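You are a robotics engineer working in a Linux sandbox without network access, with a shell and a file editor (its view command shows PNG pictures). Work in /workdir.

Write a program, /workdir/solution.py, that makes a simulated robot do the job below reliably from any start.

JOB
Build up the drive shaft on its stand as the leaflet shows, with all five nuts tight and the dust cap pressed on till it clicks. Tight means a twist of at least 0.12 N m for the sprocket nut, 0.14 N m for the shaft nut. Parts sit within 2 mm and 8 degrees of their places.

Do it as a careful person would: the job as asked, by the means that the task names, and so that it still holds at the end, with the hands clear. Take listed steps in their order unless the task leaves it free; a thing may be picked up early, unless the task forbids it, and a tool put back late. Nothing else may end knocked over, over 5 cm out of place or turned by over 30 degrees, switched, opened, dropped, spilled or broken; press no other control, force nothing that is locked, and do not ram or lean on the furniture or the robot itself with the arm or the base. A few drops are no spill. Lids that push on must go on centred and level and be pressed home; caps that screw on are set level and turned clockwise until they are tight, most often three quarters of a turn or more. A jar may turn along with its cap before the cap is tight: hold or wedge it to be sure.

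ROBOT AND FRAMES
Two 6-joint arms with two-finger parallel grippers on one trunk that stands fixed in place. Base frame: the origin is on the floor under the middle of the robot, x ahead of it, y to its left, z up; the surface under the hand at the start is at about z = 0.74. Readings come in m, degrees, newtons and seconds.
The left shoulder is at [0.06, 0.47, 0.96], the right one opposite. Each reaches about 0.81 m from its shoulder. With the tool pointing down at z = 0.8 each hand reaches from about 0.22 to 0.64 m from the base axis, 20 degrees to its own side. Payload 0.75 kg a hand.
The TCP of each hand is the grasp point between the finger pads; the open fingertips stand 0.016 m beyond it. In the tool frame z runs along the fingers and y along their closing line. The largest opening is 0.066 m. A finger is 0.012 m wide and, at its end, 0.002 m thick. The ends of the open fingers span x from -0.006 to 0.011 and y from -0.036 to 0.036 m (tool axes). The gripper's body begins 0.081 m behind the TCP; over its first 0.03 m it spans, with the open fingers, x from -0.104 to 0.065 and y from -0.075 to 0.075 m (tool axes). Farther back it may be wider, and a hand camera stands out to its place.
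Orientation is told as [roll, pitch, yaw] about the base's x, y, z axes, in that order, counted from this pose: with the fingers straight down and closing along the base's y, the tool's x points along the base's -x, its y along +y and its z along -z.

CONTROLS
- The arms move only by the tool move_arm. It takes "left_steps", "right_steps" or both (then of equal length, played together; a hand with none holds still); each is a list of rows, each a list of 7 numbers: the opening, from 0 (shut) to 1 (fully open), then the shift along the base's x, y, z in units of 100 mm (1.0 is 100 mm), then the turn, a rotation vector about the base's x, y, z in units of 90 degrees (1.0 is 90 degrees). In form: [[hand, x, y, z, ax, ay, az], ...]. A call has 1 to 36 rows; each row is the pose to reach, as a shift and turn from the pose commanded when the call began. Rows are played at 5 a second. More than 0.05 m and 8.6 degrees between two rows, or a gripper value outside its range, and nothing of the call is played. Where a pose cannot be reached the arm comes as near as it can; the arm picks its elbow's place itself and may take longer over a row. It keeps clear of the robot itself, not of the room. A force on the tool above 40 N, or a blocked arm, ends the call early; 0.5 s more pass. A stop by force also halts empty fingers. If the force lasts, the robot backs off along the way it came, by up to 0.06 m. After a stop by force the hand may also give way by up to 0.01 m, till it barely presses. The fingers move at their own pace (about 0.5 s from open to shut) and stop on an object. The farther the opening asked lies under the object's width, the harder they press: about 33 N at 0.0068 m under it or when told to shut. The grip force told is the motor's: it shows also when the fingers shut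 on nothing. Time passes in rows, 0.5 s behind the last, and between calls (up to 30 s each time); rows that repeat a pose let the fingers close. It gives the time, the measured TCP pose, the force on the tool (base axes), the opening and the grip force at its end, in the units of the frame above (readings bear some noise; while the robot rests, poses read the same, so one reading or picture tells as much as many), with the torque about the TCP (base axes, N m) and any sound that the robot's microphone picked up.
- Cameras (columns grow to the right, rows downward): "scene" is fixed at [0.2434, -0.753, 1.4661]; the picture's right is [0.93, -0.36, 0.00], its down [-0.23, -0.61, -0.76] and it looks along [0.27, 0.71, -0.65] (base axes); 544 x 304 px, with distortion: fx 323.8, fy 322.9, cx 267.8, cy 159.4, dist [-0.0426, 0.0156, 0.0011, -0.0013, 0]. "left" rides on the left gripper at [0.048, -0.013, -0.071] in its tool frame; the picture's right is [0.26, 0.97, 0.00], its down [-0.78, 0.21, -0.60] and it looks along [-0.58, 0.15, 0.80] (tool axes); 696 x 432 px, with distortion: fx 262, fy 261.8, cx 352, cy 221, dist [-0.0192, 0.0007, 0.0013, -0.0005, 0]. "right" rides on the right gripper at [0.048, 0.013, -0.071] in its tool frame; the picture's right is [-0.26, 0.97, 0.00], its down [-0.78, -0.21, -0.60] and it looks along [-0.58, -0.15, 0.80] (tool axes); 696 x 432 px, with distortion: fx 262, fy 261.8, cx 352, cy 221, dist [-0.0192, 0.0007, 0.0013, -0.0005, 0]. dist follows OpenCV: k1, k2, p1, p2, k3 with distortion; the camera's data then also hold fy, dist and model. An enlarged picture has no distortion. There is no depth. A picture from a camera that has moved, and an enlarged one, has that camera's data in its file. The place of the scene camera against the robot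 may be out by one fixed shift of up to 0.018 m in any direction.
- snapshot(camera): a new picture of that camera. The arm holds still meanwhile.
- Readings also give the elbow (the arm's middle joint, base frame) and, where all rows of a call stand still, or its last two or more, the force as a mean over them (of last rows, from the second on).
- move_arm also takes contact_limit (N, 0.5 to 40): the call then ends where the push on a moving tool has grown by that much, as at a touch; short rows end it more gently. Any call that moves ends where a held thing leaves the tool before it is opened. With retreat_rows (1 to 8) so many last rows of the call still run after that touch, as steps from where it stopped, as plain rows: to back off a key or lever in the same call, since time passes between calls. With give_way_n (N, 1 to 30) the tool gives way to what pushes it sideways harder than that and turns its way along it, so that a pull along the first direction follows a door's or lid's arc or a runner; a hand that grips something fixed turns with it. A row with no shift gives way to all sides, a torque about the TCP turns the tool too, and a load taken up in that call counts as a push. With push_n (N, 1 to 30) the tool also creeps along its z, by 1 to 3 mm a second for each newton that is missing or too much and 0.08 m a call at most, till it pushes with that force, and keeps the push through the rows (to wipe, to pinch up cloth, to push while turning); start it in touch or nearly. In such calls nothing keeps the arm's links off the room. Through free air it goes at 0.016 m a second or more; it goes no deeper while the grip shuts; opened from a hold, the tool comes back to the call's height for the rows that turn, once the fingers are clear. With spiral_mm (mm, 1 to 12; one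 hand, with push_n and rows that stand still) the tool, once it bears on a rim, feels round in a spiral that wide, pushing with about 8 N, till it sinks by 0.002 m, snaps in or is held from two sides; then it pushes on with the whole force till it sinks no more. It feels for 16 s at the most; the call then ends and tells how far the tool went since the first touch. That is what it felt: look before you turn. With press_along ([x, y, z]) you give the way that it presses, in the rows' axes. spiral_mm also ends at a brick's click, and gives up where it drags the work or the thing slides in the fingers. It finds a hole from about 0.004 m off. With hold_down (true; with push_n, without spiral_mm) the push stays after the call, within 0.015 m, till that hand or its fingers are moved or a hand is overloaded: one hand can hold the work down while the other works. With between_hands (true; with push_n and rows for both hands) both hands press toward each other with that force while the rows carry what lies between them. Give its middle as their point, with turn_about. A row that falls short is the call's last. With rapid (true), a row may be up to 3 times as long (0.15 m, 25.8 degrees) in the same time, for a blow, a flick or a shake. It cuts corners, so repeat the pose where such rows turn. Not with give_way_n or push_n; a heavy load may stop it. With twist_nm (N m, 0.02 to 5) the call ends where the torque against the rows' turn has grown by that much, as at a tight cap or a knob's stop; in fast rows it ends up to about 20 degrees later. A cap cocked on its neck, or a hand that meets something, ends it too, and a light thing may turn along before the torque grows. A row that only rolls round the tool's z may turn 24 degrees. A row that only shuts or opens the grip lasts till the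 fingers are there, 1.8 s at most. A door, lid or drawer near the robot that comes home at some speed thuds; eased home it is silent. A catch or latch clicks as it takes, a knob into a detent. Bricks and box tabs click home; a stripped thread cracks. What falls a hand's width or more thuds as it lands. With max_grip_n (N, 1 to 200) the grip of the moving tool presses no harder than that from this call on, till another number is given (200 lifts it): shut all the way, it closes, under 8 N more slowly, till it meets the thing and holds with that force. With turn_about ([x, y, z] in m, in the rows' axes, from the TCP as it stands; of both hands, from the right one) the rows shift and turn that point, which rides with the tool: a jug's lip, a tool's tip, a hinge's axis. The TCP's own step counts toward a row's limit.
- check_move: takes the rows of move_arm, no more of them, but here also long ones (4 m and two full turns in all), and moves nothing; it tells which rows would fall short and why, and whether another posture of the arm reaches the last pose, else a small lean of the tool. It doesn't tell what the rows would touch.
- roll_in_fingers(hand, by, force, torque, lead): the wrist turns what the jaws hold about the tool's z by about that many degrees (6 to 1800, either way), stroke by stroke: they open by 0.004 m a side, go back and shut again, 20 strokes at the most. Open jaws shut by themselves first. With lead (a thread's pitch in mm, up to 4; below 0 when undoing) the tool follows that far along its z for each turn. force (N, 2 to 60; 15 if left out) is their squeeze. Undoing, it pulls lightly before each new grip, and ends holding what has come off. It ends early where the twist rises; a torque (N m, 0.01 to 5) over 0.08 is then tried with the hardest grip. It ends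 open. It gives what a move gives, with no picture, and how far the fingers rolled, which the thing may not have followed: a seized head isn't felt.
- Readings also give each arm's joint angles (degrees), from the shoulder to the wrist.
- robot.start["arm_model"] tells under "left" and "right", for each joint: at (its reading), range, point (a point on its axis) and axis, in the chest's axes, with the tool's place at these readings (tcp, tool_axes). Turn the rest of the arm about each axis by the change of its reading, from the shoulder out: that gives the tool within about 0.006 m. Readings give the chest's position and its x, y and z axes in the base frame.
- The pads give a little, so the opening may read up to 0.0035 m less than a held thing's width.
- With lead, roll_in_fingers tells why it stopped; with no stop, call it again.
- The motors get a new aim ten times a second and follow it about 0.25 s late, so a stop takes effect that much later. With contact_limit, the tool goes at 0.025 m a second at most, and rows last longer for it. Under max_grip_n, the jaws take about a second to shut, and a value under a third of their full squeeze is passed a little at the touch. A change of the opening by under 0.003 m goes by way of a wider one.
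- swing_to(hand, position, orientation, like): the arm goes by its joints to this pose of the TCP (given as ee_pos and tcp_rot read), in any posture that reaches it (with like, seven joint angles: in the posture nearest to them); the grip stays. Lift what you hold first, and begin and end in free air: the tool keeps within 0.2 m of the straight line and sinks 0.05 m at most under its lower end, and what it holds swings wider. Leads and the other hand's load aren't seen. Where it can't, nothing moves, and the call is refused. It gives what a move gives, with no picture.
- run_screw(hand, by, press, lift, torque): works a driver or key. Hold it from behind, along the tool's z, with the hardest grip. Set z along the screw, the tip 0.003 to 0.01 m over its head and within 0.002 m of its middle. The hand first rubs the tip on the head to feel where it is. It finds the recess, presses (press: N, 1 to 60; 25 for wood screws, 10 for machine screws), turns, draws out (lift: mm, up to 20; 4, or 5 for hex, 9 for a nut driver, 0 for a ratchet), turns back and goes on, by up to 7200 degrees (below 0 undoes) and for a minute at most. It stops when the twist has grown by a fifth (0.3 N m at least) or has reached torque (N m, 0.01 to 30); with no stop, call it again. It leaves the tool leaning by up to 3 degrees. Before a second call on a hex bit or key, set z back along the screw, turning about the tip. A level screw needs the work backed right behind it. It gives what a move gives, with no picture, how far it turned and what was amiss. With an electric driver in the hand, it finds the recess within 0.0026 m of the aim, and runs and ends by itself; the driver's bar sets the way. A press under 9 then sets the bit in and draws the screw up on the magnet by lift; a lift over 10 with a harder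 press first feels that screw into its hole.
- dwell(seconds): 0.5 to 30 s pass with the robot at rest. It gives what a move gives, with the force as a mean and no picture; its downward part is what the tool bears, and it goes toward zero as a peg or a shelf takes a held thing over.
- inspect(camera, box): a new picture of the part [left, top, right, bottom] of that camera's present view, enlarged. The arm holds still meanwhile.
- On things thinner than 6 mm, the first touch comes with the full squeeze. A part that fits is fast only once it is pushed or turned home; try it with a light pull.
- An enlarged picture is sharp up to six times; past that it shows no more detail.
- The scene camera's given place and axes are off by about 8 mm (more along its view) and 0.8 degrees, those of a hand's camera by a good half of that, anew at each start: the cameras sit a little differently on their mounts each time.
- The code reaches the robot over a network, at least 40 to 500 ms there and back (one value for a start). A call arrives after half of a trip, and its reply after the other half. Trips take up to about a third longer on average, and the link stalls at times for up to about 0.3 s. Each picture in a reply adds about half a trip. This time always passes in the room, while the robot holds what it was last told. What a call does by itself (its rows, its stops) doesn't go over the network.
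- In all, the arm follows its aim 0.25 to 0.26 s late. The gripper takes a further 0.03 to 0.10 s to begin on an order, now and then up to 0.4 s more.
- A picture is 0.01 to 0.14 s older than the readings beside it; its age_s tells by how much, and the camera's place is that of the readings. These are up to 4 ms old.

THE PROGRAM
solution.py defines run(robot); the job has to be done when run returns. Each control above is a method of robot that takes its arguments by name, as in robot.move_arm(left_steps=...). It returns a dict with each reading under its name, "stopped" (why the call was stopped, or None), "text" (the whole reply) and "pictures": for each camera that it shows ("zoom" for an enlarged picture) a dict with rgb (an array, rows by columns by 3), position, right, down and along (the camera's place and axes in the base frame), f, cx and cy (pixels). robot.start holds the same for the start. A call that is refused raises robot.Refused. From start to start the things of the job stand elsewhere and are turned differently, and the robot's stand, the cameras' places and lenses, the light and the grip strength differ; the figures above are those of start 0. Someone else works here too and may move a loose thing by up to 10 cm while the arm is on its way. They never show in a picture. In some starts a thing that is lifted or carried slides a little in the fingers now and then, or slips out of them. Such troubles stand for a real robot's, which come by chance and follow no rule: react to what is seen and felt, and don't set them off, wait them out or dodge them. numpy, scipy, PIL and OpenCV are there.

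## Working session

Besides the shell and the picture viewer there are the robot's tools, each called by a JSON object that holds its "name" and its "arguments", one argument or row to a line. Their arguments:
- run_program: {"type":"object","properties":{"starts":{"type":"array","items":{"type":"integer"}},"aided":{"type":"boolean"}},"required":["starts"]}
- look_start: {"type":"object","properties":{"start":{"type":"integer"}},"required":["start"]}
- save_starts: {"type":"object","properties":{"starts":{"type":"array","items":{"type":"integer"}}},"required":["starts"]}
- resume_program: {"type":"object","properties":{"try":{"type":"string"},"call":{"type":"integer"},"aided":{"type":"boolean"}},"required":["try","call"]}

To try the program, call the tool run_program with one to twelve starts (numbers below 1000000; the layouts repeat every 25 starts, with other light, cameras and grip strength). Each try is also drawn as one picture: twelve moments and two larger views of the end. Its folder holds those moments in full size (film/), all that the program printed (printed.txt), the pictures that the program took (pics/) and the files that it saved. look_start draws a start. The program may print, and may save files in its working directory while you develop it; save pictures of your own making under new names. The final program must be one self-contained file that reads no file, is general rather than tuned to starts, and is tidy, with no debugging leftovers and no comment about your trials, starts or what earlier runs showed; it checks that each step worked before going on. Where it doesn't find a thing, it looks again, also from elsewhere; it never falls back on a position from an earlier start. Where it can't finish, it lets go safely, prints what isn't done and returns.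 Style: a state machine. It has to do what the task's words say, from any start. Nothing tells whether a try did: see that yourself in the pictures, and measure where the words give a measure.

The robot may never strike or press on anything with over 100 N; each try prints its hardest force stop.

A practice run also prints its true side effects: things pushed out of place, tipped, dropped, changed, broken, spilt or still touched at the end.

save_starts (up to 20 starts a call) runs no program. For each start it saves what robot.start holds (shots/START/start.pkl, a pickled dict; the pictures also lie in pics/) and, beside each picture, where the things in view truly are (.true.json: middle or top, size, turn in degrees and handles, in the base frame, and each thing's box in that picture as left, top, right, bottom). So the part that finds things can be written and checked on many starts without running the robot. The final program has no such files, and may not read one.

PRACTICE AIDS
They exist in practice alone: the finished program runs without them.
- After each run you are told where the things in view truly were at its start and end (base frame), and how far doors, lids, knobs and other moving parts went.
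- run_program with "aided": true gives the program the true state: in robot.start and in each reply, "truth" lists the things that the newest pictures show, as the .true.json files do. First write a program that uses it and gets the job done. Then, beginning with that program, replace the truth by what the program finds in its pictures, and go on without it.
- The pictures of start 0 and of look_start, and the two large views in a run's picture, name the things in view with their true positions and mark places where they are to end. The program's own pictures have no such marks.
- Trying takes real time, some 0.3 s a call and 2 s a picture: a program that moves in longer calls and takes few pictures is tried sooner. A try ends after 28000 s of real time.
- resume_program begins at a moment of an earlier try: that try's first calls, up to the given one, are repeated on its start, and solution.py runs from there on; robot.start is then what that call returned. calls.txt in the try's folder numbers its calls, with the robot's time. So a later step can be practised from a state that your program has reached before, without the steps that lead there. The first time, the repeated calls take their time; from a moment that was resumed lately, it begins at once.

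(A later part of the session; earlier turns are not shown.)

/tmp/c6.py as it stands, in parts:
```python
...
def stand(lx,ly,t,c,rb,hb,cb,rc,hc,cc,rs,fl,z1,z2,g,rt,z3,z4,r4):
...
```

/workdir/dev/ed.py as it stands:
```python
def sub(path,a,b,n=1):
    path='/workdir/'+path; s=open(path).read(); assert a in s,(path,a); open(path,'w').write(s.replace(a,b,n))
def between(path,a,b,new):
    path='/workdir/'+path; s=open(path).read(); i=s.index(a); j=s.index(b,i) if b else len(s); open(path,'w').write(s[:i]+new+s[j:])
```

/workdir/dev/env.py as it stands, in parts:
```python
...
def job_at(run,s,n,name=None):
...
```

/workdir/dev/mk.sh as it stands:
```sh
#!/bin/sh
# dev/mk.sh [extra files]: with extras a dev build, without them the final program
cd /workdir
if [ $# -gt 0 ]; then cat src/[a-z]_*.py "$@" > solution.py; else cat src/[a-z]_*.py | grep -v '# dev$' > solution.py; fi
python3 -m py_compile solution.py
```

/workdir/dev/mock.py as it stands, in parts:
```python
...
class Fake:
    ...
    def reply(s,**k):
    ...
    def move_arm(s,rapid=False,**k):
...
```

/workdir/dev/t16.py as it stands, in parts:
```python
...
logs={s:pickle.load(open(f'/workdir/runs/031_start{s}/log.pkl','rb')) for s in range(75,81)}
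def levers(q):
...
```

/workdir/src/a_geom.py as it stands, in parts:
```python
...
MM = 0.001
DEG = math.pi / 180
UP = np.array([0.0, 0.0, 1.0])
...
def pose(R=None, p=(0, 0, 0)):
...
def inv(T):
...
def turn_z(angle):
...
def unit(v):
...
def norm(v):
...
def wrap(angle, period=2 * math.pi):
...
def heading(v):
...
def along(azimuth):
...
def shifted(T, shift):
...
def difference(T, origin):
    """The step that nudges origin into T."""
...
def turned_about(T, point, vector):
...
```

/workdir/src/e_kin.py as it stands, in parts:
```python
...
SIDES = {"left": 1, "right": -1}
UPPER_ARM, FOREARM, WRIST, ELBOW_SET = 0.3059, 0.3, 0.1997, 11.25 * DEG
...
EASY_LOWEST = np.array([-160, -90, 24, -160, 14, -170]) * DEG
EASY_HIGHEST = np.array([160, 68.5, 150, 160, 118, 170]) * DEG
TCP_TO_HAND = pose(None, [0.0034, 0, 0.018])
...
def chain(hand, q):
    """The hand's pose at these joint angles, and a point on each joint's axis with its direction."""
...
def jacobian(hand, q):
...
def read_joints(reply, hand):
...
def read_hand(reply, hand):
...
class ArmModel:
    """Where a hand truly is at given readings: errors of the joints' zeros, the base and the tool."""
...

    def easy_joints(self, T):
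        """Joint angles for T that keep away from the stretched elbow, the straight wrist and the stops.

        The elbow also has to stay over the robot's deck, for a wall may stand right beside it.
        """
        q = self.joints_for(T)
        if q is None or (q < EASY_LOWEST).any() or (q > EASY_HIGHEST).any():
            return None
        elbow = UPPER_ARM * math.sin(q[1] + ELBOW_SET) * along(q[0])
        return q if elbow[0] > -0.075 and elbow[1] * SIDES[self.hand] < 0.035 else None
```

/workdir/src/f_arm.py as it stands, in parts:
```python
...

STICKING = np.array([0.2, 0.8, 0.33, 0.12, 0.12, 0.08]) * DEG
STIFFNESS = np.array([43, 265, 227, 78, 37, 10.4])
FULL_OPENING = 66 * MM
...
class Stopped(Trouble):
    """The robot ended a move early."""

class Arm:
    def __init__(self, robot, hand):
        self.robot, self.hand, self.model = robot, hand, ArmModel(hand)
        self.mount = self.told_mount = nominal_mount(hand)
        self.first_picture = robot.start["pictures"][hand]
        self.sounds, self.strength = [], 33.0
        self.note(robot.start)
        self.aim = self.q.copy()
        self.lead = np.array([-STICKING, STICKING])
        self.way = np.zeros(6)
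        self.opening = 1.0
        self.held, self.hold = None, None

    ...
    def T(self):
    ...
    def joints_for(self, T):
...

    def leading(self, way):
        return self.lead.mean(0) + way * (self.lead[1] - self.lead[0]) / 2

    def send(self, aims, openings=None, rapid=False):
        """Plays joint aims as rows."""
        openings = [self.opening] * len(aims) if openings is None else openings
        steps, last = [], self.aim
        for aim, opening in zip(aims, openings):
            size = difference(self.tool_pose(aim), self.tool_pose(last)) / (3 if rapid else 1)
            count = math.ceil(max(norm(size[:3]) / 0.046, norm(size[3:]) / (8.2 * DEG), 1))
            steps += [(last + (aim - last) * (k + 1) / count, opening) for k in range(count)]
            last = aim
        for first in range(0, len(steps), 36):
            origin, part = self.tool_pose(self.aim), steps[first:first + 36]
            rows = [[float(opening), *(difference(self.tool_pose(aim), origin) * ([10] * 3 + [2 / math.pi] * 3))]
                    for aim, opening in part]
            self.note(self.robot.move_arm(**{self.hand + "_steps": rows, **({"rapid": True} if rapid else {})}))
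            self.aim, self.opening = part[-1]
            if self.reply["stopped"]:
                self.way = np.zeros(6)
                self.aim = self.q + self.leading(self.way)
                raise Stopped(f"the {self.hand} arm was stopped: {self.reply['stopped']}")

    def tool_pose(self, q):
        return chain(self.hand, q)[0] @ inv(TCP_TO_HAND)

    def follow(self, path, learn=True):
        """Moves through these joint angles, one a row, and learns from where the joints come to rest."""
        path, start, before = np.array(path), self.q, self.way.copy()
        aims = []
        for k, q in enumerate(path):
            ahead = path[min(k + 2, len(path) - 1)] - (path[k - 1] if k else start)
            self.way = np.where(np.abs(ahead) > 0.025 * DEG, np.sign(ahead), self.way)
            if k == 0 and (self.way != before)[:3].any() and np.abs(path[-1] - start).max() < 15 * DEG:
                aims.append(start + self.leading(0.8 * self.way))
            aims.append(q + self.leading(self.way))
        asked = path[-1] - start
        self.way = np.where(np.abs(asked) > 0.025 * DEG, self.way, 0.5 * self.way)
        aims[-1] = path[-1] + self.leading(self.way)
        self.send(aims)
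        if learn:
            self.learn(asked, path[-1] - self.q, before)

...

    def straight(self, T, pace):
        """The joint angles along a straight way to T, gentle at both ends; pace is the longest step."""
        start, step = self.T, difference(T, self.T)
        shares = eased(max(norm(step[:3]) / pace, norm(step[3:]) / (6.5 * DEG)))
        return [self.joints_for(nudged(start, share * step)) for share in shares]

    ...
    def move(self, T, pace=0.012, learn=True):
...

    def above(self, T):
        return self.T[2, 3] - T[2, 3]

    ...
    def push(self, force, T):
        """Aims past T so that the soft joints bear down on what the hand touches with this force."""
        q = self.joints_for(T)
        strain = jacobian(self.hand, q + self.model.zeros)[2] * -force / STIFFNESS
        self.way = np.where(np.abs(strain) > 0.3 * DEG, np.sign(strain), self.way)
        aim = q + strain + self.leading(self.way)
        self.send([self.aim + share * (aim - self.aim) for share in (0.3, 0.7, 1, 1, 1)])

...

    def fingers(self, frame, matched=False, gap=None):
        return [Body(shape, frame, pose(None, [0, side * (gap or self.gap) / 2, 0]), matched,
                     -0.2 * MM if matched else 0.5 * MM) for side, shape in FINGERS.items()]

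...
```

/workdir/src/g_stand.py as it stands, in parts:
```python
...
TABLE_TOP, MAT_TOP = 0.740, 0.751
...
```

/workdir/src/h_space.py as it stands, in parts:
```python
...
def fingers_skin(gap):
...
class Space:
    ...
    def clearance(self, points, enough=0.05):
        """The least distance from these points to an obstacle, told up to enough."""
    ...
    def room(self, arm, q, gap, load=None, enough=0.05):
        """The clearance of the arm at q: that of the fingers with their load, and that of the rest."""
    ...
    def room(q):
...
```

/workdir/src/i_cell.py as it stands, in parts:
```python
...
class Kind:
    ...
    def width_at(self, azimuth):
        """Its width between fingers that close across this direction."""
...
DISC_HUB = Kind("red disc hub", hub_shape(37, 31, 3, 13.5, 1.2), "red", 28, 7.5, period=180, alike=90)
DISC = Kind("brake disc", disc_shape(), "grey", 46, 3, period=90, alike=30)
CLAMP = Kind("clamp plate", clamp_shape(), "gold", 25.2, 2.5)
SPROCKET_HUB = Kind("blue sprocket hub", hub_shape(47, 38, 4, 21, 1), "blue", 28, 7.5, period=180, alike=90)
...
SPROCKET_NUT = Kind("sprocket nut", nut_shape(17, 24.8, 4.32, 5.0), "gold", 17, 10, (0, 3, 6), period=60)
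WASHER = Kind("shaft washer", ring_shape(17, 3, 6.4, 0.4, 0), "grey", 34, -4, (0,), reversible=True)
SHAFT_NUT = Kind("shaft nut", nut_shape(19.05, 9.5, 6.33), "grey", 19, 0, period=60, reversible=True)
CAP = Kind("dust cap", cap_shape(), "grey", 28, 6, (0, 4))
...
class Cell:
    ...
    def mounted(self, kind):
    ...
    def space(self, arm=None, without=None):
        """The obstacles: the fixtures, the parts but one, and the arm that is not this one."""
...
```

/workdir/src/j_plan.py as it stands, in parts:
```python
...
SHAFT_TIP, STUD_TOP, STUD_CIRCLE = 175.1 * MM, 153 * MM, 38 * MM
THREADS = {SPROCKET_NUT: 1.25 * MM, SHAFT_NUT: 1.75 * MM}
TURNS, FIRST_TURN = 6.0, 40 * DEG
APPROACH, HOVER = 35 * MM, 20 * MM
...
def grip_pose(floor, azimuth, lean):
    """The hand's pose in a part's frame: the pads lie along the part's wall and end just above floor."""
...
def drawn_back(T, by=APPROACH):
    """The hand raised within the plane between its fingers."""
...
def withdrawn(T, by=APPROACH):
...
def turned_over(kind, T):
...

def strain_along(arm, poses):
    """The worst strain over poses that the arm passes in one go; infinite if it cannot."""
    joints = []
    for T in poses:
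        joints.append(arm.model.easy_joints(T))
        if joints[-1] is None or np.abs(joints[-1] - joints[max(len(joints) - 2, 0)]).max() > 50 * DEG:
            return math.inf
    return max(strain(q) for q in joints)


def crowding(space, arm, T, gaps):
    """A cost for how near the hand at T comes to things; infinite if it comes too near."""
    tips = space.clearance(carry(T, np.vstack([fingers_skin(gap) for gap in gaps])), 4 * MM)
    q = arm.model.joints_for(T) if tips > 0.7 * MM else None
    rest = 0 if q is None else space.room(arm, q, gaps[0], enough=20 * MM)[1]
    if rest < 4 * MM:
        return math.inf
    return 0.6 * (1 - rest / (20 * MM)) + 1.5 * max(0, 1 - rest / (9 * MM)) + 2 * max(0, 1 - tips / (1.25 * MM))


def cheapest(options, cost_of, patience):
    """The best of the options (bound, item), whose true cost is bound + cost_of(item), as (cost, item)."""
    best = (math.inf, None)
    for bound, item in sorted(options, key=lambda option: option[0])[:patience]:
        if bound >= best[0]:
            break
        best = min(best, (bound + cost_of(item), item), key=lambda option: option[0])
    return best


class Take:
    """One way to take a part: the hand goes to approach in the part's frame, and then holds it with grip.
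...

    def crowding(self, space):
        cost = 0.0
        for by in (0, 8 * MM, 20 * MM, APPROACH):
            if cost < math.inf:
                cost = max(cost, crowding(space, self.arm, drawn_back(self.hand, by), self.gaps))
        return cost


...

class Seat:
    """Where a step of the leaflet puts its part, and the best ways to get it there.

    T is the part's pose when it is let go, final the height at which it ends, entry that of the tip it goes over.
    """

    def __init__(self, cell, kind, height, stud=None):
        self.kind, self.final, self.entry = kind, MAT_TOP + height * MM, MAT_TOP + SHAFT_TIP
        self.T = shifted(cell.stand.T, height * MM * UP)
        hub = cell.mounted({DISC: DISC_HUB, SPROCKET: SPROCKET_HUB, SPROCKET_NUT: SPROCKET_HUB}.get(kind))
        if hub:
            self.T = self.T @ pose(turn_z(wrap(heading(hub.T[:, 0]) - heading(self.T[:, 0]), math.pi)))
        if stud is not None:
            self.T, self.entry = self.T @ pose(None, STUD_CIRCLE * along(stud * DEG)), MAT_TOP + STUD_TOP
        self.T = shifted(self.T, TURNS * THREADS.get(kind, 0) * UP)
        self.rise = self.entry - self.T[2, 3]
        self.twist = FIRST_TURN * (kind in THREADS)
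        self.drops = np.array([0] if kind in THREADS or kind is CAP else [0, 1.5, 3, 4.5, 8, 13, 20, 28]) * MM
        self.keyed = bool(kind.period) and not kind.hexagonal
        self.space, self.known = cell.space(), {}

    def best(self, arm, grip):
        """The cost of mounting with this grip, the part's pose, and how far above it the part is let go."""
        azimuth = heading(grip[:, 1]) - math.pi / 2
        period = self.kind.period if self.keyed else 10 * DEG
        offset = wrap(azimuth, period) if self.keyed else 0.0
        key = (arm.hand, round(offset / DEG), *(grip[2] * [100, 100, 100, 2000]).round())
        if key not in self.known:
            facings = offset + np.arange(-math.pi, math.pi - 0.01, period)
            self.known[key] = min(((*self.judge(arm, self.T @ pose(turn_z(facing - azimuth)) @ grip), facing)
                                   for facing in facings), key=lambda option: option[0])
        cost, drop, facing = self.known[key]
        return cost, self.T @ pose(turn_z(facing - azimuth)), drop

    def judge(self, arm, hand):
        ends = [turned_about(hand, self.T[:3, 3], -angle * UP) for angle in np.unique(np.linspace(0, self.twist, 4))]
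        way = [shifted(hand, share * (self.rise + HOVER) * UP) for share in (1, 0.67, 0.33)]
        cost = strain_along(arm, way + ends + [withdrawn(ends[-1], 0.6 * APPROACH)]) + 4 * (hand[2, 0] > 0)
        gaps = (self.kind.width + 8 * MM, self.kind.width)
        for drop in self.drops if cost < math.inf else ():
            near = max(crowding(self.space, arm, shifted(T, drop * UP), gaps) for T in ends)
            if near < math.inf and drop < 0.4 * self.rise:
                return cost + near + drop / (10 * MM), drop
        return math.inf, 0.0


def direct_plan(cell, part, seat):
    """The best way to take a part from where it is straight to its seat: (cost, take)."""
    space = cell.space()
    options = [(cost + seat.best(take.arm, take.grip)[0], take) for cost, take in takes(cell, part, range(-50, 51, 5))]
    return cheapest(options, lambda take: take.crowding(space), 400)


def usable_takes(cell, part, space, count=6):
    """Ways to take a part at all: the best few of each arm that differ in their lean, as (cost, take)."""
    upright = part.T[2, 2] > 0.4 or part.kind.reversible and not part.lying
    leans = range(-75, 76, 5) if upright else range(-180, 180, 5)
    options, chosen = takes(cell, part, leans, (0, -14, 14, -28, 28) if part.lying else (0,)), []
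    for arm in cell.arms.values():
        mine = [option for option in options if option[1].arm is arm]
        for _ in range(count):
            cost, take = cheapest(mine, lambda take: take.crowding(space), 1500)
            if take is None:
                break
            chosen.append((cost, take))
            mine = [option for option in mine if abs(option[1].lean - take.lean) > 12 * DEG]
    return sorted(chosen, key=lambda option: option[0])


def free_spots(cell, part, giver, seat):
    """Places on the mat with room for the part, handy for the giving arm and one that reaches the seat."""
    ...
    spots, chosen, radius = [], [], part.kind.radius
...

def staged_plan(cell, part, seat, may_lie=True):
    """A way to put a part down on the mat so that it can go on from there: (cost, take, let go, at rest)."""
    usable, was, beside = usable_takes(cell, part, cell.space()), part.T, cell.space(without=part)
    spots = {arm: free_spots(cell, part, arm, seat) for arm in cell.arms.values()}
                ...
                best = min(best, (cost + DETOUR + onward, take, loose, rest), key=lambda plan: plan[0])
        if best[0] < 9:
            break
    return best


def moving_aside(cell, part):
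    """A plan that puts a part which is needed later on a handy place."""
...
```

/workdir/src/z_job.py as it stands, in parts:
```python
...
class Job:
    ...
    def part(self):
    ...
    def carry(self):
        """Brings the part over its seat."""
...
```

```bash
cd /workdir; cat > dev/x18.py <<'E'

def note(*a): pass
def run(robot):
    np.set_printoptions(precision=1,suppress=True,linewidth=200)
    r=robot.start
    print({k:v for k,v in r.items() if k in('stopped',)}, [k for k in r if not k.startswith('right') and not k.startswith('left_')]); print(r['text'][:420])
    q=read_joints(r,'left'); print(q/DEG)
    o=read_hand(r,'left')@inv(TCP_TO_HAND)
    def row(q2):
        return [1.0,*map(float,difference(chain('left',q2)[0]@inv(TCP_TO_HAND),o)*([10]*3+[2/math.pi]*3))]
    for d in (2,0,-2,-4,-8,-12):
        print(d,robot.check_move(left_steps=[row(q+np.array([0,-d/2,d,0,-d/2,0])*DEG)])['text'][:200])
    r=robot.move_arm(left_steps=[[1,0,0,0,0,0,0],[1,0,0,-.05,0,0,0],[1,0,0,-.1,0,0,0]]); print(r['stopped'],r['text'][:300],read_joints(r,'left')/DEG)
E
dev/mk.sh dev/x18.py; sed -n 28,32p runs/031_start76/calls.txt; grep -l . runs/030_start5*/log.txt | xargs grep -c 'STOPPED'
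```

```text
28 40.3 s move_arm
29 42.3 s move_arm
30 43.5 s move_arm
31 44.3 s move_arm
32 45.1 s move_arm
runs/030_start50/log.txt:0
runs/030_start51/log.txt:1
runs/030_start52/log.txt:0
runs/030_start53/log.txt:0
runs/030_start54/log.txt:2
runs/030_start55/log.txt:4
runs/030_start56/log.txt:0
runs/030_start57/log.txt:1
runs/030_start58/log.txt:0
runs/030_start59/log.txt:0
```

{"name": "resume_program", "arguments": {
  "try": "031_start76",
  "call": 30
}}

```text
start 76: the program ran to its end; ended at 45 s after 7 calls; force stops 0; side effects: none; picture: runs/032_start76/film.png
truly, at the start (base frame, m): ball bearing middle [0.644, 0.163, 0.752], turned 20.0 degrees; short spacer middle [0.638, 0.247, 0.752], turned -53.0 degrees; red disc hub middle [0.545, 0.261, 0.762], turned -66.0 degrees; brake disc middle [0.584, 0.44, 0.758], turned 42.0 degrees; clamp plate middle [0.283, 0.149, 0.754], turned -166.0 degrees; long spacer middle [0.319, 0.237, 0.762], turned 161.0 degrees; ball bearing middle [0.338, 0.345, 0.757], turned -149.0 degrees; short spacer middle [0.446, 0.25, 0.757], turned 123.0 degrees; blue sprocket hub middle [0.607, -0.052, 0.762], turned 102.0 degrees; chain sprocket middle [0.591, -0.239, 0.758], turned 54.0 degrees; shaft washer middle [0.34, -0.059, 0.76], turned -99.0 degrees; sprocket nut middle [0.641, 0.06, 0.752], turned 99.0 degrees; sprocket nut middle [0.379, 0.11, 0.763], turned -96.0 degrees; sprocket nut middle [0.447, -0.129, 0.763], turned -73.0 degrees; sprocket nut middle [0.389, 0.012, 0.763], turned 102.0 degrees; shaft nut middle [0.283, -0.149, 0.751], turned 35.0 degrees
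truly, at the end (base frame, m): ball bearing middle [0.644, 0.163, 0.752], turned 20.0 degrees; short spacer middle [0.638, 0.247, 0.752], turned -53.0 degrees; red disc hub middle [0.545, 0.261, 0.762], turned -66.0 degrees; brake disc middle [0.584, 0.44, 0.758], turned 42.0 degrees; clamp plate middle [0.283, 0.149, 0.754], turned -166.0 degrees; long spacer middle [0.319, 0.237, 0.762], turned 161.0 degrees; ball bearing middle [0.338, 0.345, 0.757], turned -149.0 degrees; short spacer middle [0.446, 0.25, 0.757], turned 123.0 degrees; blue sprocket hub middle [0.607, -0.052, 0.762], turned 102.0 degrees; chain sprocket middle [0.591, -0.239, 0.758], turned 54.0 degrees; shaft washer middle [0.34, -0.059, 0.76], turned -99.0 degrees; sprocket nut middle [0.641, 0.06, 0.752], turned 99.0 degrees; sprocket nut middle [0.379, 0.11, 0.763], turned -96.0 degrees; sprocket nut middle [0.447, -0.129, 0.763], turned -73.0 degrees; sprocket nut middle [0.389, 0.012, 0.763], turned 102.0 degrees; shaft nut middle [0.283, -0.149, 0.751], turned 35.0 degrees
{'stopped': None} ['stopped', 'text', 'time_s', 'left hand out of reach, approached as far as the arm can', "left joints allow a turn about the tool's z of", 'chest position', 'chest axes', 'pictures', 'arm_model']
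time_s: 43.5
left_ee_pos: [0.4895, 0.0015, 1.0382]
left_tcp_rot: [0.2, -29.5, -47.6]
left_ft_force: [3.8, 3.8, -1.2]
left_wrist_torque: [-0.31, -0.06, -0.09]
left_finger_gap: 0.0653
left_grasp_force: 0.0
left_joint angles: [47.5, 42.2, 0.0, 34.3, -0.2, 74.1, -0.1]
left_elbow: [0.2279, 0.2888, 1.1409]
left hand out of reach, approached as far as the arm can: row 3 (row 3: the arm would meet the other arm; short by 0.0
[-47.5  42.2  34.3   0.2  74.1   0.1]
2 every row is in reach
0 every row is in reach
-2 every row is in reach
-4 every row is in reach
-8 every row is in reach
-12 every row is in reach
None time_s: 45.2
left_ee_pos: [0.4878, -0.0001, 1.0304]
left_tcp_rot: [-0.1, -29.8, -47.6]
left_ft_force: [10.0, -5.1, 6.7]
left_wrist_torque: [-0.16, 0.26, -0.13]
left_finger_gap: 0.0655
left_grasp_force: 0.0
left_joint angles: [47.7, 41.0, 0.0, 38.2, 0.1, 71.0, -0.1]
left_elbow: [0.2231, 0.2912, 1.147 [-47.7  41.   38.2  -0.1  71.    0.1]
```

```bash
cd /workdir; cat > dev/t17.py <<'E'
exec(open('/workdir/dev/t16.py').read().split("if __name__")[0])
from scipy.optimize import minimize
D=[]
for s in (75,77,78,79,80):
    rows=[]
    for d in logs[s]:
        q=d['q']; J=jacobian('left',q); Ji=np.linalg.inv(J); lv=levers(q)/STIFFNESS[:,None]
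        rows.append(dict(d,J=J,Ji=Ji,lv=lv,y=d['aims'][-1]-q,mv=q-d['q0'],size=np.abs(d['aims'][-1]-d['a0']).max()))
    D.append(rows)
# state: offset 6, band 6, masses 3, wander 6
def run_kf(p,report=False):
    pos,rot,jn,jw,wand,wbig,msd,bsd,ow=np.exp(p[:9]); m0=p[9:12]; nll=0; out={}; fin=[]
    for rows in D:
        x=np.r_[np.zeros(6),STICKING,m0,np.zeros(6)]; P=np.diag(np.r_[[5*MM]*3,[.7*DEG]*3,STICKING*bsd,[msd]*3,STICKING*.3]**2)
        for d in rows:
            w=d['way']; H=np.c_[d['Ji'],np.diag(w),d['lv'],np.eye(6)]
            grow=wand**2+wbig**2*min(d['size']/(20*DEG),1)**2; P[15:,15:]+=np.diag(STICKING**2*grow); P[:6,:6]+=np.diag(np.r_[[pos*MM]*3,[rot*DEG]*3]**2)*ow**2
            moved=(np.abs(w)==1)
            R=d['Ji']@np.diag(np.r_[[pos*MM]*3,[rot*DEG]*3]**2)@d['Ji'].T+np.diag((jn*DEG)**2+(STICKING*np.where(moved,jw,.6))**2)
            e=d['y']-H@x; S=H@P@H.T+R; Si=np.linalg.inv(S)
            if d['tag'] not in('park',): nll+=.5*(min(e@Si@e,40)+np.linalg.slogdet(S)[1])
            ce=d['J']@e; r=unit(chain('left',d['q'])[0][:3,2]*[1,1,0]); out.setdefault(d['tag'],[]).append([ce[:3]@r,ce[:3]@np.cross(UP,r),ce[2]])
            K=P@H.T@Si; x=x+K@e; P=P-K@S@K.T
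        fin.append(x)
    if report:
        for t,v in out.items(): v=np.array(v)*1e3; print('%-7s'%t,'mean',v.mean(0),'rms',np.sqrt((v**2).mean(0)),'max',np.abs(v).max(0))
        for x in fin: print(x[:6]*U,x[6:12]/DEG,x[12:15])
    return nll
if __name__=='__main__':
    out={}
    for rows in D:
        lead=None
        for a,d in zip(rows,rows[1:]):
            pass
    p=np.r_[np.log([.4,.1,.03,.1,.03,.1,1,.25,.1]),0,0,0]
    r=minimize(run_kf,p,method='L-BFGS-B',options=dict(maxiter=25)); print(np.exp(r.x[:9]),r.x[9:],r.fun); run_kf(r.x,True)
E
OMP_NUM_THREADS=1 python3 dev/t17.py
```

```text
[ 0.36  0.1   0.05  0.08  0.06  0.5  15.9   0.19  0.87] [-0.38 -0.35 -0.13] -17787.81057806849
park    mean [-0.74  0.47 -6.11] rms [1.59 1.92 6.24] max [3.49 2.86 8.05]
travel  mean [ 0.42 -0.1   2.09] rms [1.67 1.87 8.04] max [ 7.96  7.68 36.74]
down0   mean [ 0.04 -0.12  0.54] rms [1.09 1.23 2.89] max [ 4.62  3.22 10.51]
down1   mean [-0.02 -0.1  -0.63] rms [1.13 1.02 3.06] max [ 6.43  3.61 17.29]
down2   mean [-0.06 -0.13 -1.  ] rms [1.17 0.84 3.86] max [ 7.56  2.47 20.89]
small   mean [-0.2   0.05 -0.69] rms [1.29 0.91 3.59] max [10.63  2.92 21.68]
still   mean [-0.16  0.11 -0.43] rms [0.65 0.56 1.45] max [3.46 1.69 7.37]
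up      mean [ 0.08 -0.06  1.33] rms [1.36 1.13 4.56] max [ 9.23  4.19 26.28]
[ 7.63 -4.41  7.58  0.89 -2.85 -0.92] [0.18 0.87 0.45 0.12 0.13 0.17] [-21.22 -11.19   4.28]
[-0.3   2.61 -6.96  0.94  0.1   0.9 ] [0.15 0.81 0.36 0.1  0.14 0.09] [-21.84  -3.31   1.39]
[ 0.93  1.7  -6.73  0.68  0.26  0.98] [0.12 0.82 0.4  0.1  0.13 0.09] [-23.66   0.99  -0.64]
[ 0.74  0.55 -5.98  0.4   0.77  0.78] [0.14 0.73 0.37 0.11 0.13 0.08] [-25.78  -0.13   1.46]
[-0.39 -0.82 -1.22  0.21 -0.05  0.94] [0.14 0.77 0.34 0.13 0.16 0.09] [-20.22  -2.19   0.95]
```

```bash
cd /workdir; cat >> dev/t17.py <<'E'
E
cat > /tmp/d4.py <<'E'
exec(open('/workdir/dev/t17.py').read().split("if __name__=='__main__':\n    out")[0])
np.set_printoptions(precision=1,suppress=True,linewidth=200)
for s,rows in zip((75,77,78,79,80),D):
    print(s,[ (k,round(norm((d['J']@d['y'])[:3])*1e3)) for k,d in enumerate(rows) if norm((d['J']@d['y'])[:3])>.021][:14])
for k,d in enumerate(D[2][:46]):
    print(k,'%-6s'%d['tag'],len(d['aims']),d['way'][:3],'mv',d['mv'][:3]/DEG*10,'y',d['y']/DEG*10, (d['q']/DEG).round()[[1,2,4]] if d['tag']=='travel' else '')
E
OMP_NUM_THREADS=1 python3 /tmp/d4.py | sed 's/\.  */ /g; s/  */ /g'
```

```text
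75 [(41, 24), (45, 28), (47, 22), (48, 21), (84, 23), (85, 38), (86, 47), (87, 55), (88, 58), (89, 57), (99, 25), (102, 25), (103, 39), (104, 51)]
77 [(51, 22), (54, 22), (81, 23), (101, 22), (104, 22), (105, 21), (106, 21), (108, 24)]
78 [(36, 25), (63, 23), (117, 22)]
79 []
80 [(63, 22), (99, 23), (117, 22)]
0 park 11 [ 1 -1 1.] mv [ 533.5 -433.1 375 ] y [ -5.7 -7 15.3 7 -10.9 -6.6] 
1 travel 15 [-1 1 -1.] mv [-462.9 724.2 -846.7] y [-1.4 -4.8 6.7 10 -6.1 -7.2] [49 26 78.]
2 down0 5 [ 1 -1 1.] mv [ 11.4 -33 71.8] y [ -0.5 -24.9 14.8 11.1 -9 -6.8] 
3 down1 3 [-1 -1 1.] mv [ -5.2 -16.6 43.2] y [ -2.4 -20.6 8 9.2 -5.4 -7.1] 
4 down2 4 [ 1 -1 1.] mv [ 4.3 -1.3 24.8] y [ -0.5 -20.5 5.8 8.1 -3.5 -9.6] 
5 small 2 [-1 -0.5 1 ] mv [-4.6 -0.4 2.3] y [ -2.6 -16.1 5.9 9.3 -2.8 -5.8] 
6 small 2 [ 1 -1 1.] mv [ 1.9 -3.5 2.7] y [ 0.1 -22.4 10.6 6.9 -5.6 -3.4] 
7 small 2 [-1 1 -1.] mv [-1.8 -0.1 3.6] y [-3.7 -0.3 -4.3 8.2 3.9 -5.6] 
8 still 2 [-1 1 -1.] mv [-0.1 -0.2 0.8] y [-3.6 -0 -5.2 8.6 4.6 -6.4] 
9 up 5 [-0.5 1 -1 ] mv [ -0.1 37.8 -141.2] y [-2.5 -1.2 -0.7 8.8 -1.9 -3.9] 
10 travel 6 [ 1 -1 1.] mv [ 81.3 -260 486.7] y [ -2.9 -17.9 10.8 14.2 -10.4 -13.7] [21 76 44.]
11 down0 6 [-1 1 1.] mv [-3.7 0.4 34.9] y [ -6.4 1.8 4.4 22.1 -4.4 -23.4] 
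12 down1 4 [1 1 1.] mv [-0.1 6.7 7.2] y [ -1.9 2.3 4.5 20.4 -6.6 -19.7] 
13 down2 3 [1 1 1.] mv [ 0.3 5.4 10.3] y [ -2 1.5 7.1 17.3 -9.3 -14.7] 
14 small 2 [-1 1 1.] mv [-5.7 0.2 5.9] y [ -4.6 2.2 4.5 22.7 -7.1 -19.8] 
15 small 2 [ 1 -1 1.] mv [ 2.9 -3.8 3.6] y [ -3.5 -14.3 3.4 24 -1.3 -24.4] 
16 small 2 [-1 1 -1.] mv [-2.3 1.8 -4.8] y [ -5.7 3.1 -6.1 22.1 -1.4 -24.5] 
17 still 2 [-1 1 -1.] mv [-0.4 0.2 -1 ] y [ -5.3 2.8 -5.1 20.6 -2.1 -22.2] 
18 up 6 [ 1 -1 -1.] mv [ 0.6 -8.1 -54 ] y [ -1.7 -16.8 -2.5 16.4 -4.2 -16.1] 
19 travel 3 [-1 -1 1.] mv [ -8.6 -50.1 88.1] y [ -4.2 -16.2 9.4 19.1 -9.4 -18.9] [16 85 35.]
20 down0 6 [1 1 1.] mv [ 3.5 5.5 29.7] y [ -2.3 1.7 6.2 21.7 -6.1 -21 ] 
21 down1 4 [-1 1 1.] mv [-3.1 6.9 10.1] y [ -5.3 1.8 5.3 21.2 -5.1 -22.9] 
22 down2 4 [1 1 1.] mv [1.5 4.9 9.7] y [ -2.4 2.4 6.6 27.5 -8.8 -28 ] 
23 small 2 [ 1 -1 1.] mv [ 0.8 -2.8 3.9] y [ -1.5 -13.8 3 19.1 -3.4 -18.7] 
24 small 2 [ 1 1 -1.] mv [ 6.8 11.8 -15.9] y [ -4.4 3 -7 29.6 -0.7 -31.7] 
25 small 2 [-1 -1 -0.5] mv [-7 -0.7 -2.8] y [ -3.5 -14.5 -1.4 19.7 -2 -18.6] 
26 still 2 [-1 -1 -0.5] mv [-0 -0.7 0.6] y [ -3.5 -13.8 -2 18.9 -1.1 -18.6] 
27 up 6 [ 1 -1 -1.] mv [ 3.5 -15.9 -41.8] y [ -0 -14.6 -6.1 10.4 1.3 -10.4] 
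28 travel 6 [-1 1 -1.] mv [ -77.1 147.7 -231 ] y [-2.7 -0.7 -3.6 11.4 -6.6 -9.9] [32 61 47.]
29 down0 5 [1 1 1.] mv [ 5.2 2.2 21.5] y [ -2.6 -2.2 10 14.4 -15.2 -9.1] 
30 down1 5 [-1 1 1.] mv [-5.5 0.4 25.4] y [-5 -1.5 6.3 15 -9.4 -9.6] 
31 down2 4 [1 1 1.] mv [ 3.4 2.4 11.8] y [ -3.3 0.1 4.5 21.2 -7.3 -19.1] 
32 small 2 [-1 1 -1.] mv [-2.4 4.6 -1.7] y [ -6 -1 -0.2 20.4 -11.8 -19.9] 
33 small 2 [-1 -1 1.] mv [-2.6 0.4 -1.4] y [ -5.2 -20.3 9.2 15.5 -13.7 -14.6] 
34 small 1 [-1 -1 1.] mv [-1.3 -6.6 11.3] y [ -6.3 -19.8 6.1 21.9 -8.9 -19.4] 
35 still 2 [-1 -1 1.] mv [-1.8 -0.7 1.2] y [ -4.5 -19.1 4.9 18.3 -8.4 -17.5] 
36 up 6 [ 1 -1 -1.] mv [ 1 -6.1 -57.1] y [ -1.9 -22.4 2.4 15.4 -9.9 -14.7] 
37 travel 13 [ 1 -1 1.] mv [ 206.1 -457.7 672.1] y [ -5.1 -1.5 6.6 23.4 -8.7 -26.6] [-14 129 38.]
38 down0 7 [-1 1 1.] mv [-5.1 39.9 19.1] y [ -7.2 11.7 3.7 22.7 -7 -25.9] 
39 down1 3 [1 1 1.] mv [3 9.6 7 ] y [ -4.3 10.6 4.6 23.7 -10.7 -25.2] 
40 down2 4 [-1 1 1.] mv [-2.4 7.3 13.6] y [ -6.6 14.4 2.1 25.9 -8.3 -25.3] 
41 small 2 [ 1 0.5 -1 ] mv [ 5.7 1.8 -0.4] y [ -3.7 8.4 -5.6 19.2 -3.4 -22.3] 
42 small 2 [-1 -1 1.] mv [ -1.5 -10.7 7 ] y [ -6.9 1.7 3.7 22.2 -7.5 -23.9] 
43 small 2 [-1 1 1.] mv [-8.1 10 2.7] y [ -4.3 14.4 1 19.2 -5 -20.7] 
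44 still 2 [-1 1 1.] mv [0.4 0.3 0.8] y [ -4.8 14 0.2 19.9 -3.6 -22.5] 
45 up 6 [ 1 -1 -1.] mv [ 3.9 -42 -42.2] y [ -3.2 -0.5 -3.2 16.6 -6 -18.1] 
```

```bash
cd /workdir; cat > /tmp/d5.py <<'E'
exec(open('/workdir/dev/t17.py').read().split("if __name__=='__main__':\n    out")[0])
D[0]=D[0][:37]; D[1]=D[1][:46]
out={}
for rows in D:
    mid=np.zeros(6); 
    for d in rows:
        e=d['y']-mid-d['way']*STICKING; ce=d['J']@e; r=unit(chain('left',d['q'])[0][:3,2]*[1,1,0]); out.setdefault(d['tag'],[]).append([ce[:3]@r,ce[:3]@np.cross(UP,r),ce[2]])
        if d['tag']!='still':
            ch=np.clip(e,-2.5*DEG,2.5*DEG); mid+=np.where(np.abs(d['way'])==1,ch*np.where((d['size']<2*DEG)&(np.abs(ch)<.3*DEG),.55,1),0)
for t,v in out.items(): v=np.array(v)*1e3; print('%-7s'%t,'mean',v.mean(0),'rms',np.sqrt((v**2).mean(0)),'max',np.abs(v).max(0))
p=np.r_[np.log([.4,.1,.03,.1,.03,.1,3,.25,.1]),-20,0,0]
r=minimize(run_kf,p,method='L-BFGS-B',options=dict(maxiter=40)); print(np.exp(r.x[:9]),r.x[9:],r.fun); run_kf(r.x,True)
E
OMP_NUM_THREADS=1 python3 /tmp/d5.py
```

```text
park    mean [-0.7   0.54 -5.85] rms [1.56 1.96 5.98] max [3.43 2.83 7.79]
travel  mean [0.22 1.57 1.84] rms [2.38 3.32 8.29] max [ 7.76 13.2  17.19]
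down0   mean [ 0.09 -0.08  0.31] rms [1.16 2.2  2.31] max [2.55 6.15 5.94]
down1   mean [ 0.23  0.18 -0.08] rms [0.73 1.38 1.12] max [1.82 3.4  2.76]
down2   mean [ 0.13 -0.03 -0.17] rms [0.75 1.3  1.16] max [2.41 3.46 3.14]
small   mean [-0.01  0.12 -0.01] rms [0.93 1.26 1.7 ] max [2.52 3.65 4.93]
still   mean [-0.1   0.09 -0.24] rms [0.5  0.57 0.89] max [1.55 1.56 2.99]
up      mean [-0.46 -0.65 -0.03] rms [1.09 1.4  2.25] max [2.39 3.32 6.16]
[0.4  0.1  0.05 0.08 0.05 0.43 0.02 0.21 0.66] [-21.99  -2.11   0.03] -13434.006469982649
park    mean [-1.15 -0.19 -5.79] rms [1.87 1.74 5.93] max [3.95 3.18 7.74]
travel  mean [0.29 0.29 0.2 ] rms [1.29 1.51 2.63] max [3.54 4.61 5.64]
down0   mean [ 0.16 -0.09  0.85] rms [0.91 1.1  2.32] max [2.1  2.99 5.7 ]
down1   mean [ 0.11 -0.06 -0.17] rms [0.77 0.97 1.26] max [2.4  3.51 3.2 ]
down2   mean [ 0.1 -0.1 -0.4] rms [0.64 0.84 1.15] max [2.08 1.99 3.52]
small   mean [-0.04  0.09 -0.16] rms [0.75 0.85 1.34] max [2.87 2.39 5.17]
still   mean [-0.1   0.04 -0.22] rms [0.46 0.5  0.94] max [1.19 1.08 3.19]
up      mean [-0.2  -0.25  0.5 ] rms [0.73 0.89 1.69] max [1.6  2.   4.57]
[ 0.06 -1.39 -5.27  0.63 -0.11  0.31] [0.18 0.7  0.42 0.11 0.14 0.08] [-21.99  -2.11   0.03]
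[-1.7   3.91 -4.9   0.92 -0.26  0.51] [0.15 0.78 0.34 0.1  0.13 0.08] [-21.99  -2.11   0.03]
[ 0.74  1.58 -6.53  0.65  0.25  0.95] [0.12 0.82 0.4  0.1  0.13 0.09] [-21.99  -2.11   0.03]
[ 0.41  0.65 -6.77  0.46  0.88  0.75] [0.14 0.72 0.37 0.11 0.13 0.09] [-21.99  -2.11   0.03]
[-0.43 -0.77 -2.06  0.29  0.    0.93] [0.14 0.78 0.34 0.13 0.17 0.09] [-21.99  -2.11   0.03]
```

```bash
cd /workdir; cp -r src /workdir/dev/src030
cat > /tmp/e1.py <<'E'
exec(open('/workdir/dev/ed.py').read())
f='src/f_arm.py'
between(f,'STICKING = ','STIFFNESS','''STICKING = np.array([0.15, 0.76, 0.37, 0.11, 0.14, 0.09]) * DEG
SAG = np.array([0, 1.7, 0, 0, 0, 0]) * DEG
JITTER = np.array([0.4 * MM] * 3 + [0.1 * DEG] * 3)
''')
sub(f,'''class Arm:
    def __init__''','''class Leads:
    """How far the joints' aims have to lead the angles at which they are to rest: a Kalman filter.

    Its state holds the drift of the robot's own aim (shift and turn), each joint's sticking, and its further lag.
    """

    def __init__(self, hand):
        self.hand, self.state = hand, np.r_[-5 * MM * UP, np.zeros(3), STICKING, np.zeros(6)]
        self.doubt = np.diag(np.r_[8 * JITTER, 0.2 * STICKING, 0.3 * STICKING] ** 2)

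    def terms(self, q, way):
        J = jacobian(self.hand, q)
        return np.c_[np.linalg.solve(J.T @ J + 1e-6 * np.eye(6), J.T), np.diag(way), np.eye(6)]

    def aim(self, q, way):
        return q + self.terms(q, way) @ self.state - SAG * math.sin(q[1] + ELBOW_SET)

    def age(self, jitters, travel=0.0):
        """Grows the doubt by so many calls' jitter, and by a move of the joints this long."""
        lag = STICKING * math.hypot(0.05, 0.43 * min(travel / (20 * DEG), 1))
        self.doubt += np.diag(np.r_[jitters * JITTER, np.zeros(6), lag] ** 2)

    def learn(self, aim, q, way):
        """Takes in where the joints have come to rest in free air."""
        H, miss = self.terms(q, way), np.clip(aim - self.aim(q, way), -3 * DEG, 3 * DEG)
        noise = (H[:, :6] * JITTER ** 2) @ H[:, :6].T \\
            + np.diag((0.05 * DEG) ** 2 + (STICKING * np.where(np.abs(way) == 1, 0.08, 0.6)) ** 2)
        if miss @ np.linalg.solve(H @ self.doubt @ H.T + noise, miss) > 30:
            self.age(5)
        gain = np.linalg.solve(H @ self.doubt @ H.T + noise, H @ self.doubt).T
        self.state, self.doubt = self.state + gain @ miss, self.doubt - gain @ H @ self.doubt

    def lift(self, by):
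        self.state[2] += by
        self.doubt[2, 2] += by ** 2


class Arm:
    def __init__''')
sub(f,'''        self.aim = self.q.copy()
        self.lead = np.array([-STICKING, STICKING])
        self.way = np.zeros(6)
''','''        self.aim, self.way, self.leads = self.q.copy(), np.zeros(6), Leads(hand)
''')
between(f,'    def leading(self, way)','    def send','')
between(f,'            self.aim, self.opening = part[-1]','    def tool_pose','''            self.leads.age(0.66, np.abs(part[-1][0] - self.aim).max())
            self.aim, self.opening = part[-1]
            reason = self.reply["stopped"] or next((name for name in self.reply if "out of reach" in name), None)
            if reason:
                self.way = np.zeros(6)
                self.aim = self.leads.aim(self.q, self.way)
                self.leads.age(12)
                raise Stopped(f"the {self.hand} arm was stopped: {reason}")

''')
between(f,'    def follow(self','    def straight','''    def follow(self, path, learn=True, sway=0.0):
        """Moves through these joint angles, one a row; with sway the wrist rocks the fingertips to and fro by so much."""
        path, start, before = np.array(path), self.q, self.way.copy()
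        rocking = np.r_[np.zeros(3), np.linalg.lstsq(jacobian(self.hand, start)[3:, 3:], self.T[:3, 1], 0.02)[0]] / WRIST
        aims = []
        for k, q in enumerate(path):
            ahead = path[min(k + 2, len(path) - 1)] - (path[k - 1] if k else start)
            self.way = np.where(np.abs(ahead) > 0.025 * DEG, np.sign(ahead), self.way)
            if k == 0 and (self.way != before)[:3].any() and np.abs(path[-1] - start).max() < 15 * DEG:
                aims.append(self.leads.aim(start, 0.8 * self.way))
            aims.append(self.leads.aim(q, self.way) + sway * rocking * (-1) ** ((len(path) - k) // 2))
        self.way = np.where(np.abs(path[-1] - start) > 0.025 * DEG, self.way, 0.5 * self.way)
        aims[-1] = self.leads.aim(path[-1], self.way)
        self.send(aims)
        if learn:
            self.leads.learn(self.aim, self.q, self.way)

    def cycle(self, rows):
        """Plays rows of joint angles and finger gaps; where a row repeats the angles only the fingers move."""
        aims, last = [], self.q
        for q, _ in rows:
            self.way = np.where(np.abs(q - last) > 0.025 * DEG, np.sign(q - last), self.way)
            aims.append(self.leads.aim(q, self.way))
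            last = q
        self.send(aims, [gap / FULL_OPENING for _, gap in rows], rapid=True)

''')
sub(f,"aim = q + strain + self.leading(self.way)","aim = self.leads.aim(q, self.way) + strain")
sub(f,'''    def above(self, T):''','''    def thread(self, guide, by, rows, sway):
        """Moves up or down the vertical through the pose guide, with a rocking wrist; returns how far it got."""
        was = self.above(guide)
        self.follow([self.joints_for(shifted(guide, (was + by * (k + 1) / rows) * UP)) for k in range(rows)], False, sway)
        return self.above(guide) - was

    def above(self, T):''')
sub(f,'''    def fingers(self, frame''','''    def correct(self, seeming):
        """Shifts the arm's model so that what seemed this far out of its place is in it."""
        self.model = ArmModel(self.hand, self.model.errors - np.r_[np.zeros(6), seeming, np.zeros(9)])

    def fingers(self, frame''')
E
python3 /tmp/e1.py; grep -n 'lead\b\|leading' src/*.py | grep -v '"""\|#'
```

```text
(no output)
```

```bash
cd /workdir; cat > /tmp/e2.py <<'E'
exec(open('/workdir/dev/ed.py').read())
sub('src/f_arm.py',"self.way) + sway * rocking","self.way) - sway * rocking")
f='src/e_kin.py'
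between(f,'    def easy_joints',None,'''    def easy_joints(self, T, lenient=False):
        """Joint angles for T that keep away from the stretched elbow, the straight wrist and the stops.

        The elbow also has to stay over the robot's deck, for a wall may stand right beside it.
        """
        q, more = self.joints_for(T), 3.5 * DEG * lenient
        if q is None or (q < EASY_LOWEST - more).any() or (q > EASY_HIGHEST + more).any():
            return None
        elbow = UPPER_ARM * math.sin(q[1] + ELBOW_SET) * along(q[0])
        return q if elbow[0] > -0.075 - more / 4 and elbow[1] * SIDES[self.hand] < 0.035 + more / 4 else None
''')
f='src/j_plan.py'
sub(f,'''THREADS = {''','''SHOULDER, MOUTHS = 154, {DISC: 74, SPROCKET_NUT: 153, WASHER: 175.1, SHAFT_NUT: 175.1, CAP: 166.5}
THREADS = {''')
sub(f,"def strain_along(arm, poses):","def strain_along(arm, poses, lenient=False):")
sub(f,"joints.append(arm.model.easy_joints(T))","joints.append(arm.model.easy_joints(T, lenient))")
between(f,'def crowding(space','def cheapest','''def crowding(space, arm, T, gaps, lenient=False):
    """A cost for how near the hand at T comes to things; infinite if it comes too near."""
    slack = 1.5 * MM * lenient
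    tips = space.clearance(carry(T, np.vstack([fingers_skin(gap) for gap in gaps])), 4 * MM)
    q = arm.model.joints_for(T) if tips > 0.7 * MM - slack else None
    rest = 0 if q is None else space.room(arm, q, gaps[0], enough=20 * MM)[1]
    if rest < 4 * MM - slack:
        return math.inf
    return 0.6 * (1 - rest / (20 * MM)) + 1.5 * max(0, 1 - rest / (9 * MM)) + 2 * max(0, 1 - tips / (1.25 * MM))


''')
between(f,'    def crowding(self, space)','class Seat','''    def crowding(self, space, lenient=False):
        cost = 0.0
        for by in (0, 8 * MM, 20 * MM, APPROACH):
            if cost < math.inf:
                cost = max(cost, crowding(space, self.arm, drawn_back(self.hand, by), self.gaps, lenient))
        return cost


def takes(cell, part, leans, skews=(0,), lenient=False):
    """The ways to take a part that the arms can reach, with these leans against its axis: (cost, take).

    With a skew the fingers meet the part askew by that angle, and swing it round as they close.
    """
    kind, found = part.kind, []
    ends = [T for T in (part.T, turned_over(kind, part.T))[:1 + kind.reversible] if T[2, 2] > -0.4] or [part.T]
    for end, skew, azimuth in itertools.product(ends, np.array(skews) * DEG, np.arange(0, 360, 5 if lenient else 10) * DEG):
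        T = turned_about(end, part.centre, skew * (UP if part.lying else end[:3, :3] @ along(azimuth)))
        width = (kind.width_at(azimuth) + 10 * MM * math.sin(abs(skew))) / math.cos(skew)
        lifts = kind.lifts + (0 if part.lying else kind.width / 2 * math.sin(abs(skew)))
        for lean in np.array(leans) * DEG:
            hand = T @ grip_pose(kind.floor, azimuth, lean)
            for arm in cell.arms.values() if hand[2, 2] < -0.55 and abs(hand[2, 1]) < 0.65 else ():
                cost = strain_along(arm, [hand, drawn_back(hand)], lenient)
                if cost < math.inf:
                    cost += 2 * hand[2, 1] ** 2 + math.sin(lean) ** 6 + 1.5 * (hand[2, 0] > 0) + 6 * (width / kind.width - 1)
                    cost += 2 * sum(norm(difference(hand, other)[3:]) < 16 * DEG for other in part.shunned)
                    found += [(cost + lift / (4 * MM) + (spare < 5 * MM),
                               Take(arm, part, inv(part.T) @ T, grip_pose(kind.floor + lift, azimuth, lean), width, spare))
                              for lift in lifts for spare in (5.5 * MM, 3 * MM)]
    return found


''')
between(f,'class Seat:','    def best(','''class Seat:
    """Where a step of the leaflet puts its part, and the best ways to get it there.

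    T is the part's pose when it is let go, final the height at which it ends. The part goes over a
    tip that is rise higher than T, and is closely guided from mouth above T on.
    """

    def __init__(self, cell, kind, height, stud=None, lenient=False):
        self.kind, self.final, self.lenient = kind, MAT_TOP + height * MM, lenient
        self.T = shifted(cell.stand.T, (height * MM + TURNS * THREADS.get(kind, 0)) * UP)
        self.hub = cell.mounted(DISC_HUB if kind is DISC else SPROCKET_HUB)
        if self.hub:
            self.T = self.T @ pose(turn_z(wrap(heading(self.hub.T[:, 0]) - heading(self.T[:, 0]), math.pi)))
        if stud is not None:
            self.T = self.T @ pose(None, STUD_CIRCLE * along(stud * DEG))
        self.rise = MAT_TOP + (SHAFT_TIP if stud is None else STUD_TOP) - self.T[2, 3]
        self.mouth = MAT_TOP + MOUTHS.get(kind, SHOULDER) * MM - self.T[2, 3]
        self.twist = FIRST_TURN * (kind in THREADS)
        self.drops = np.array([0] if kind in THREADS or kind is CAP else [0, 1.5, 3, 4.5, 8, 13, 20, 28]) * MM
        self.keyed = bool(kind.period) and not kind.hexagonal
        self.space, self.known = cell.space(), {}

''')
between(f,'    def judge(self','def direct_plan','''    def judge(self, arm, hand):
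        """The cost of mounting with the hand ending at this pose, and how far above it the part is let go."""
        ends = [turned_about(hand, self.T[:3, 3], -angle * UP) for angle in np.unique(np.linspace(0, self.twist, 4))]
        way = [shifted(hand, share * (self.rise + HOVER) * UP) for share in (1, 0.67, 0.33)]
        gaps = (self.kind.width + 8 * MM, self.kind.width)
        for lenient in (False, True)[:1 + self.lenient]:
            cost = strain_along(arm, way + ends + [withdrawn(ends[-1], 0.6 * APPROACH)], lenient) + 4 * (hand[2, 0] > 0)
            for drop in self.drops[self.drops < 0.4 * self.rise] if cost < math.inf else ():
                near = max(crowding(self.space, arm, shifted(T, drop * UP), gaps, lenient) for T in ends)
                if near < math.inf:
                    return cost + near + drop / (10 * MM) + 3 * lenient, drop
        return math.inf, 0.0


''')
between(f,'def usable_takes','def free_spots','''def usable_takes(cell, part, space, count=6, lenient=False):
    """Ways to take a part at all: the best few of each arm that differ in their lean, as (cost, take)."""
    upright = part.T[2, 2] > 0.4 or part.kind.reversible and not part.lying
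    leans = np.arange(-80, 81, 2.5 if lenient else 5) if upright else range(-180, 180, 5)
    skews = (0, -14, 14, -28, 28) if part.lying else (0, -7, 7, -14, 14) if lenient else (0,)
    options, chosen = takes(cell, part, leans, skews, lenient), []
    for arm in cell.arms.values():
        mine = [option for option in options if option[1].arm is arm]
        for _ in range(count):
            cost, take = cheapest(mine, lambda take: take.crowding(space, lenient), 4000 if lenient else 1500)
            if take is None:
                break
            chosen.append((cost, take))
            mine = [option for option in mine if abs(option[1].lean - take.lean) > 12 * DEG]
    return sorted(chosen, key=lambda option: option[0])


''')
sub(f,'''def staged_plan(cell, part, seat, may_lie=True):''','''def staged_plan(cell, part, seat, may_lie=True, lenient=False):''')
sub(f,"usable, was, beside = usable_takes(cell, part, cell.space()), part.T, cell.space(without=part)","usable, was, beside = usable_takes(cell, part, cell.space(), 6, lenient), part.T, cell.space(without=part)")
sub(f,'''        if best[0] < 9:
            break
    return best
''','''        if best[0] < 9:
            break
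    return best if best[1] or lenient or not may_lie else staged_plan(cell, part, seat, lenient=True)
''')
E
python3 /tmp/e2.py; cat > /tmp/d53.py <<'E'
exec(open('/workdir/dev/env.py').read())
import time
for n in (160,162):
  j=job_at('030',53,n,'plan'); c=j.cell
  p=next(p for p in c.parts if p.kind is CLAMP); t=time.time()
  print([(round(k,2),t.arm.hand,round(t.lean/DEG),round(t.width*1e3,1),round(t.grip[2,3]*1e3,1),round(t.crowding(c.space(),True),1),(t.arm.joints_for(t.hand)/DEG).round()) for k,t in usable_takes(c,p,c.space(),6,True)],time.time()-t)
  print(moving_aside(c,p)[0],time.time()-t)
E
OMP_NUM_THREADS=1 python3 /tmp/d53.py
```

```text
[(np.float64(4.12), 'left', 68, 25.2, np.float64(10.4), 0.5, array([-37.,  68.,  43.,  -6.,  21., -10.])), (np.float64(7.32), 'left', -65, 25.2, np.float64(10.3), 1.1, array([-39.,  69.,  40.,   6.,  27., 156.]))] 1.8683743476867676
10.188904332389779 8.2649085521698
[(np.float64(4.12), 'left', 68, 25.2, np.float64(10.4), 0.5, array([-37.,  68.,  43.,  -6.,  21., -10.])), (np.float64(7.32), 'left', -65, 25.2, np.float64(10.3), 1.1, array([-39.,  69.,  40.,   6.,  27., 156.]))] 1.8620517253875732
10.112133851759967 9.131037950515747
```

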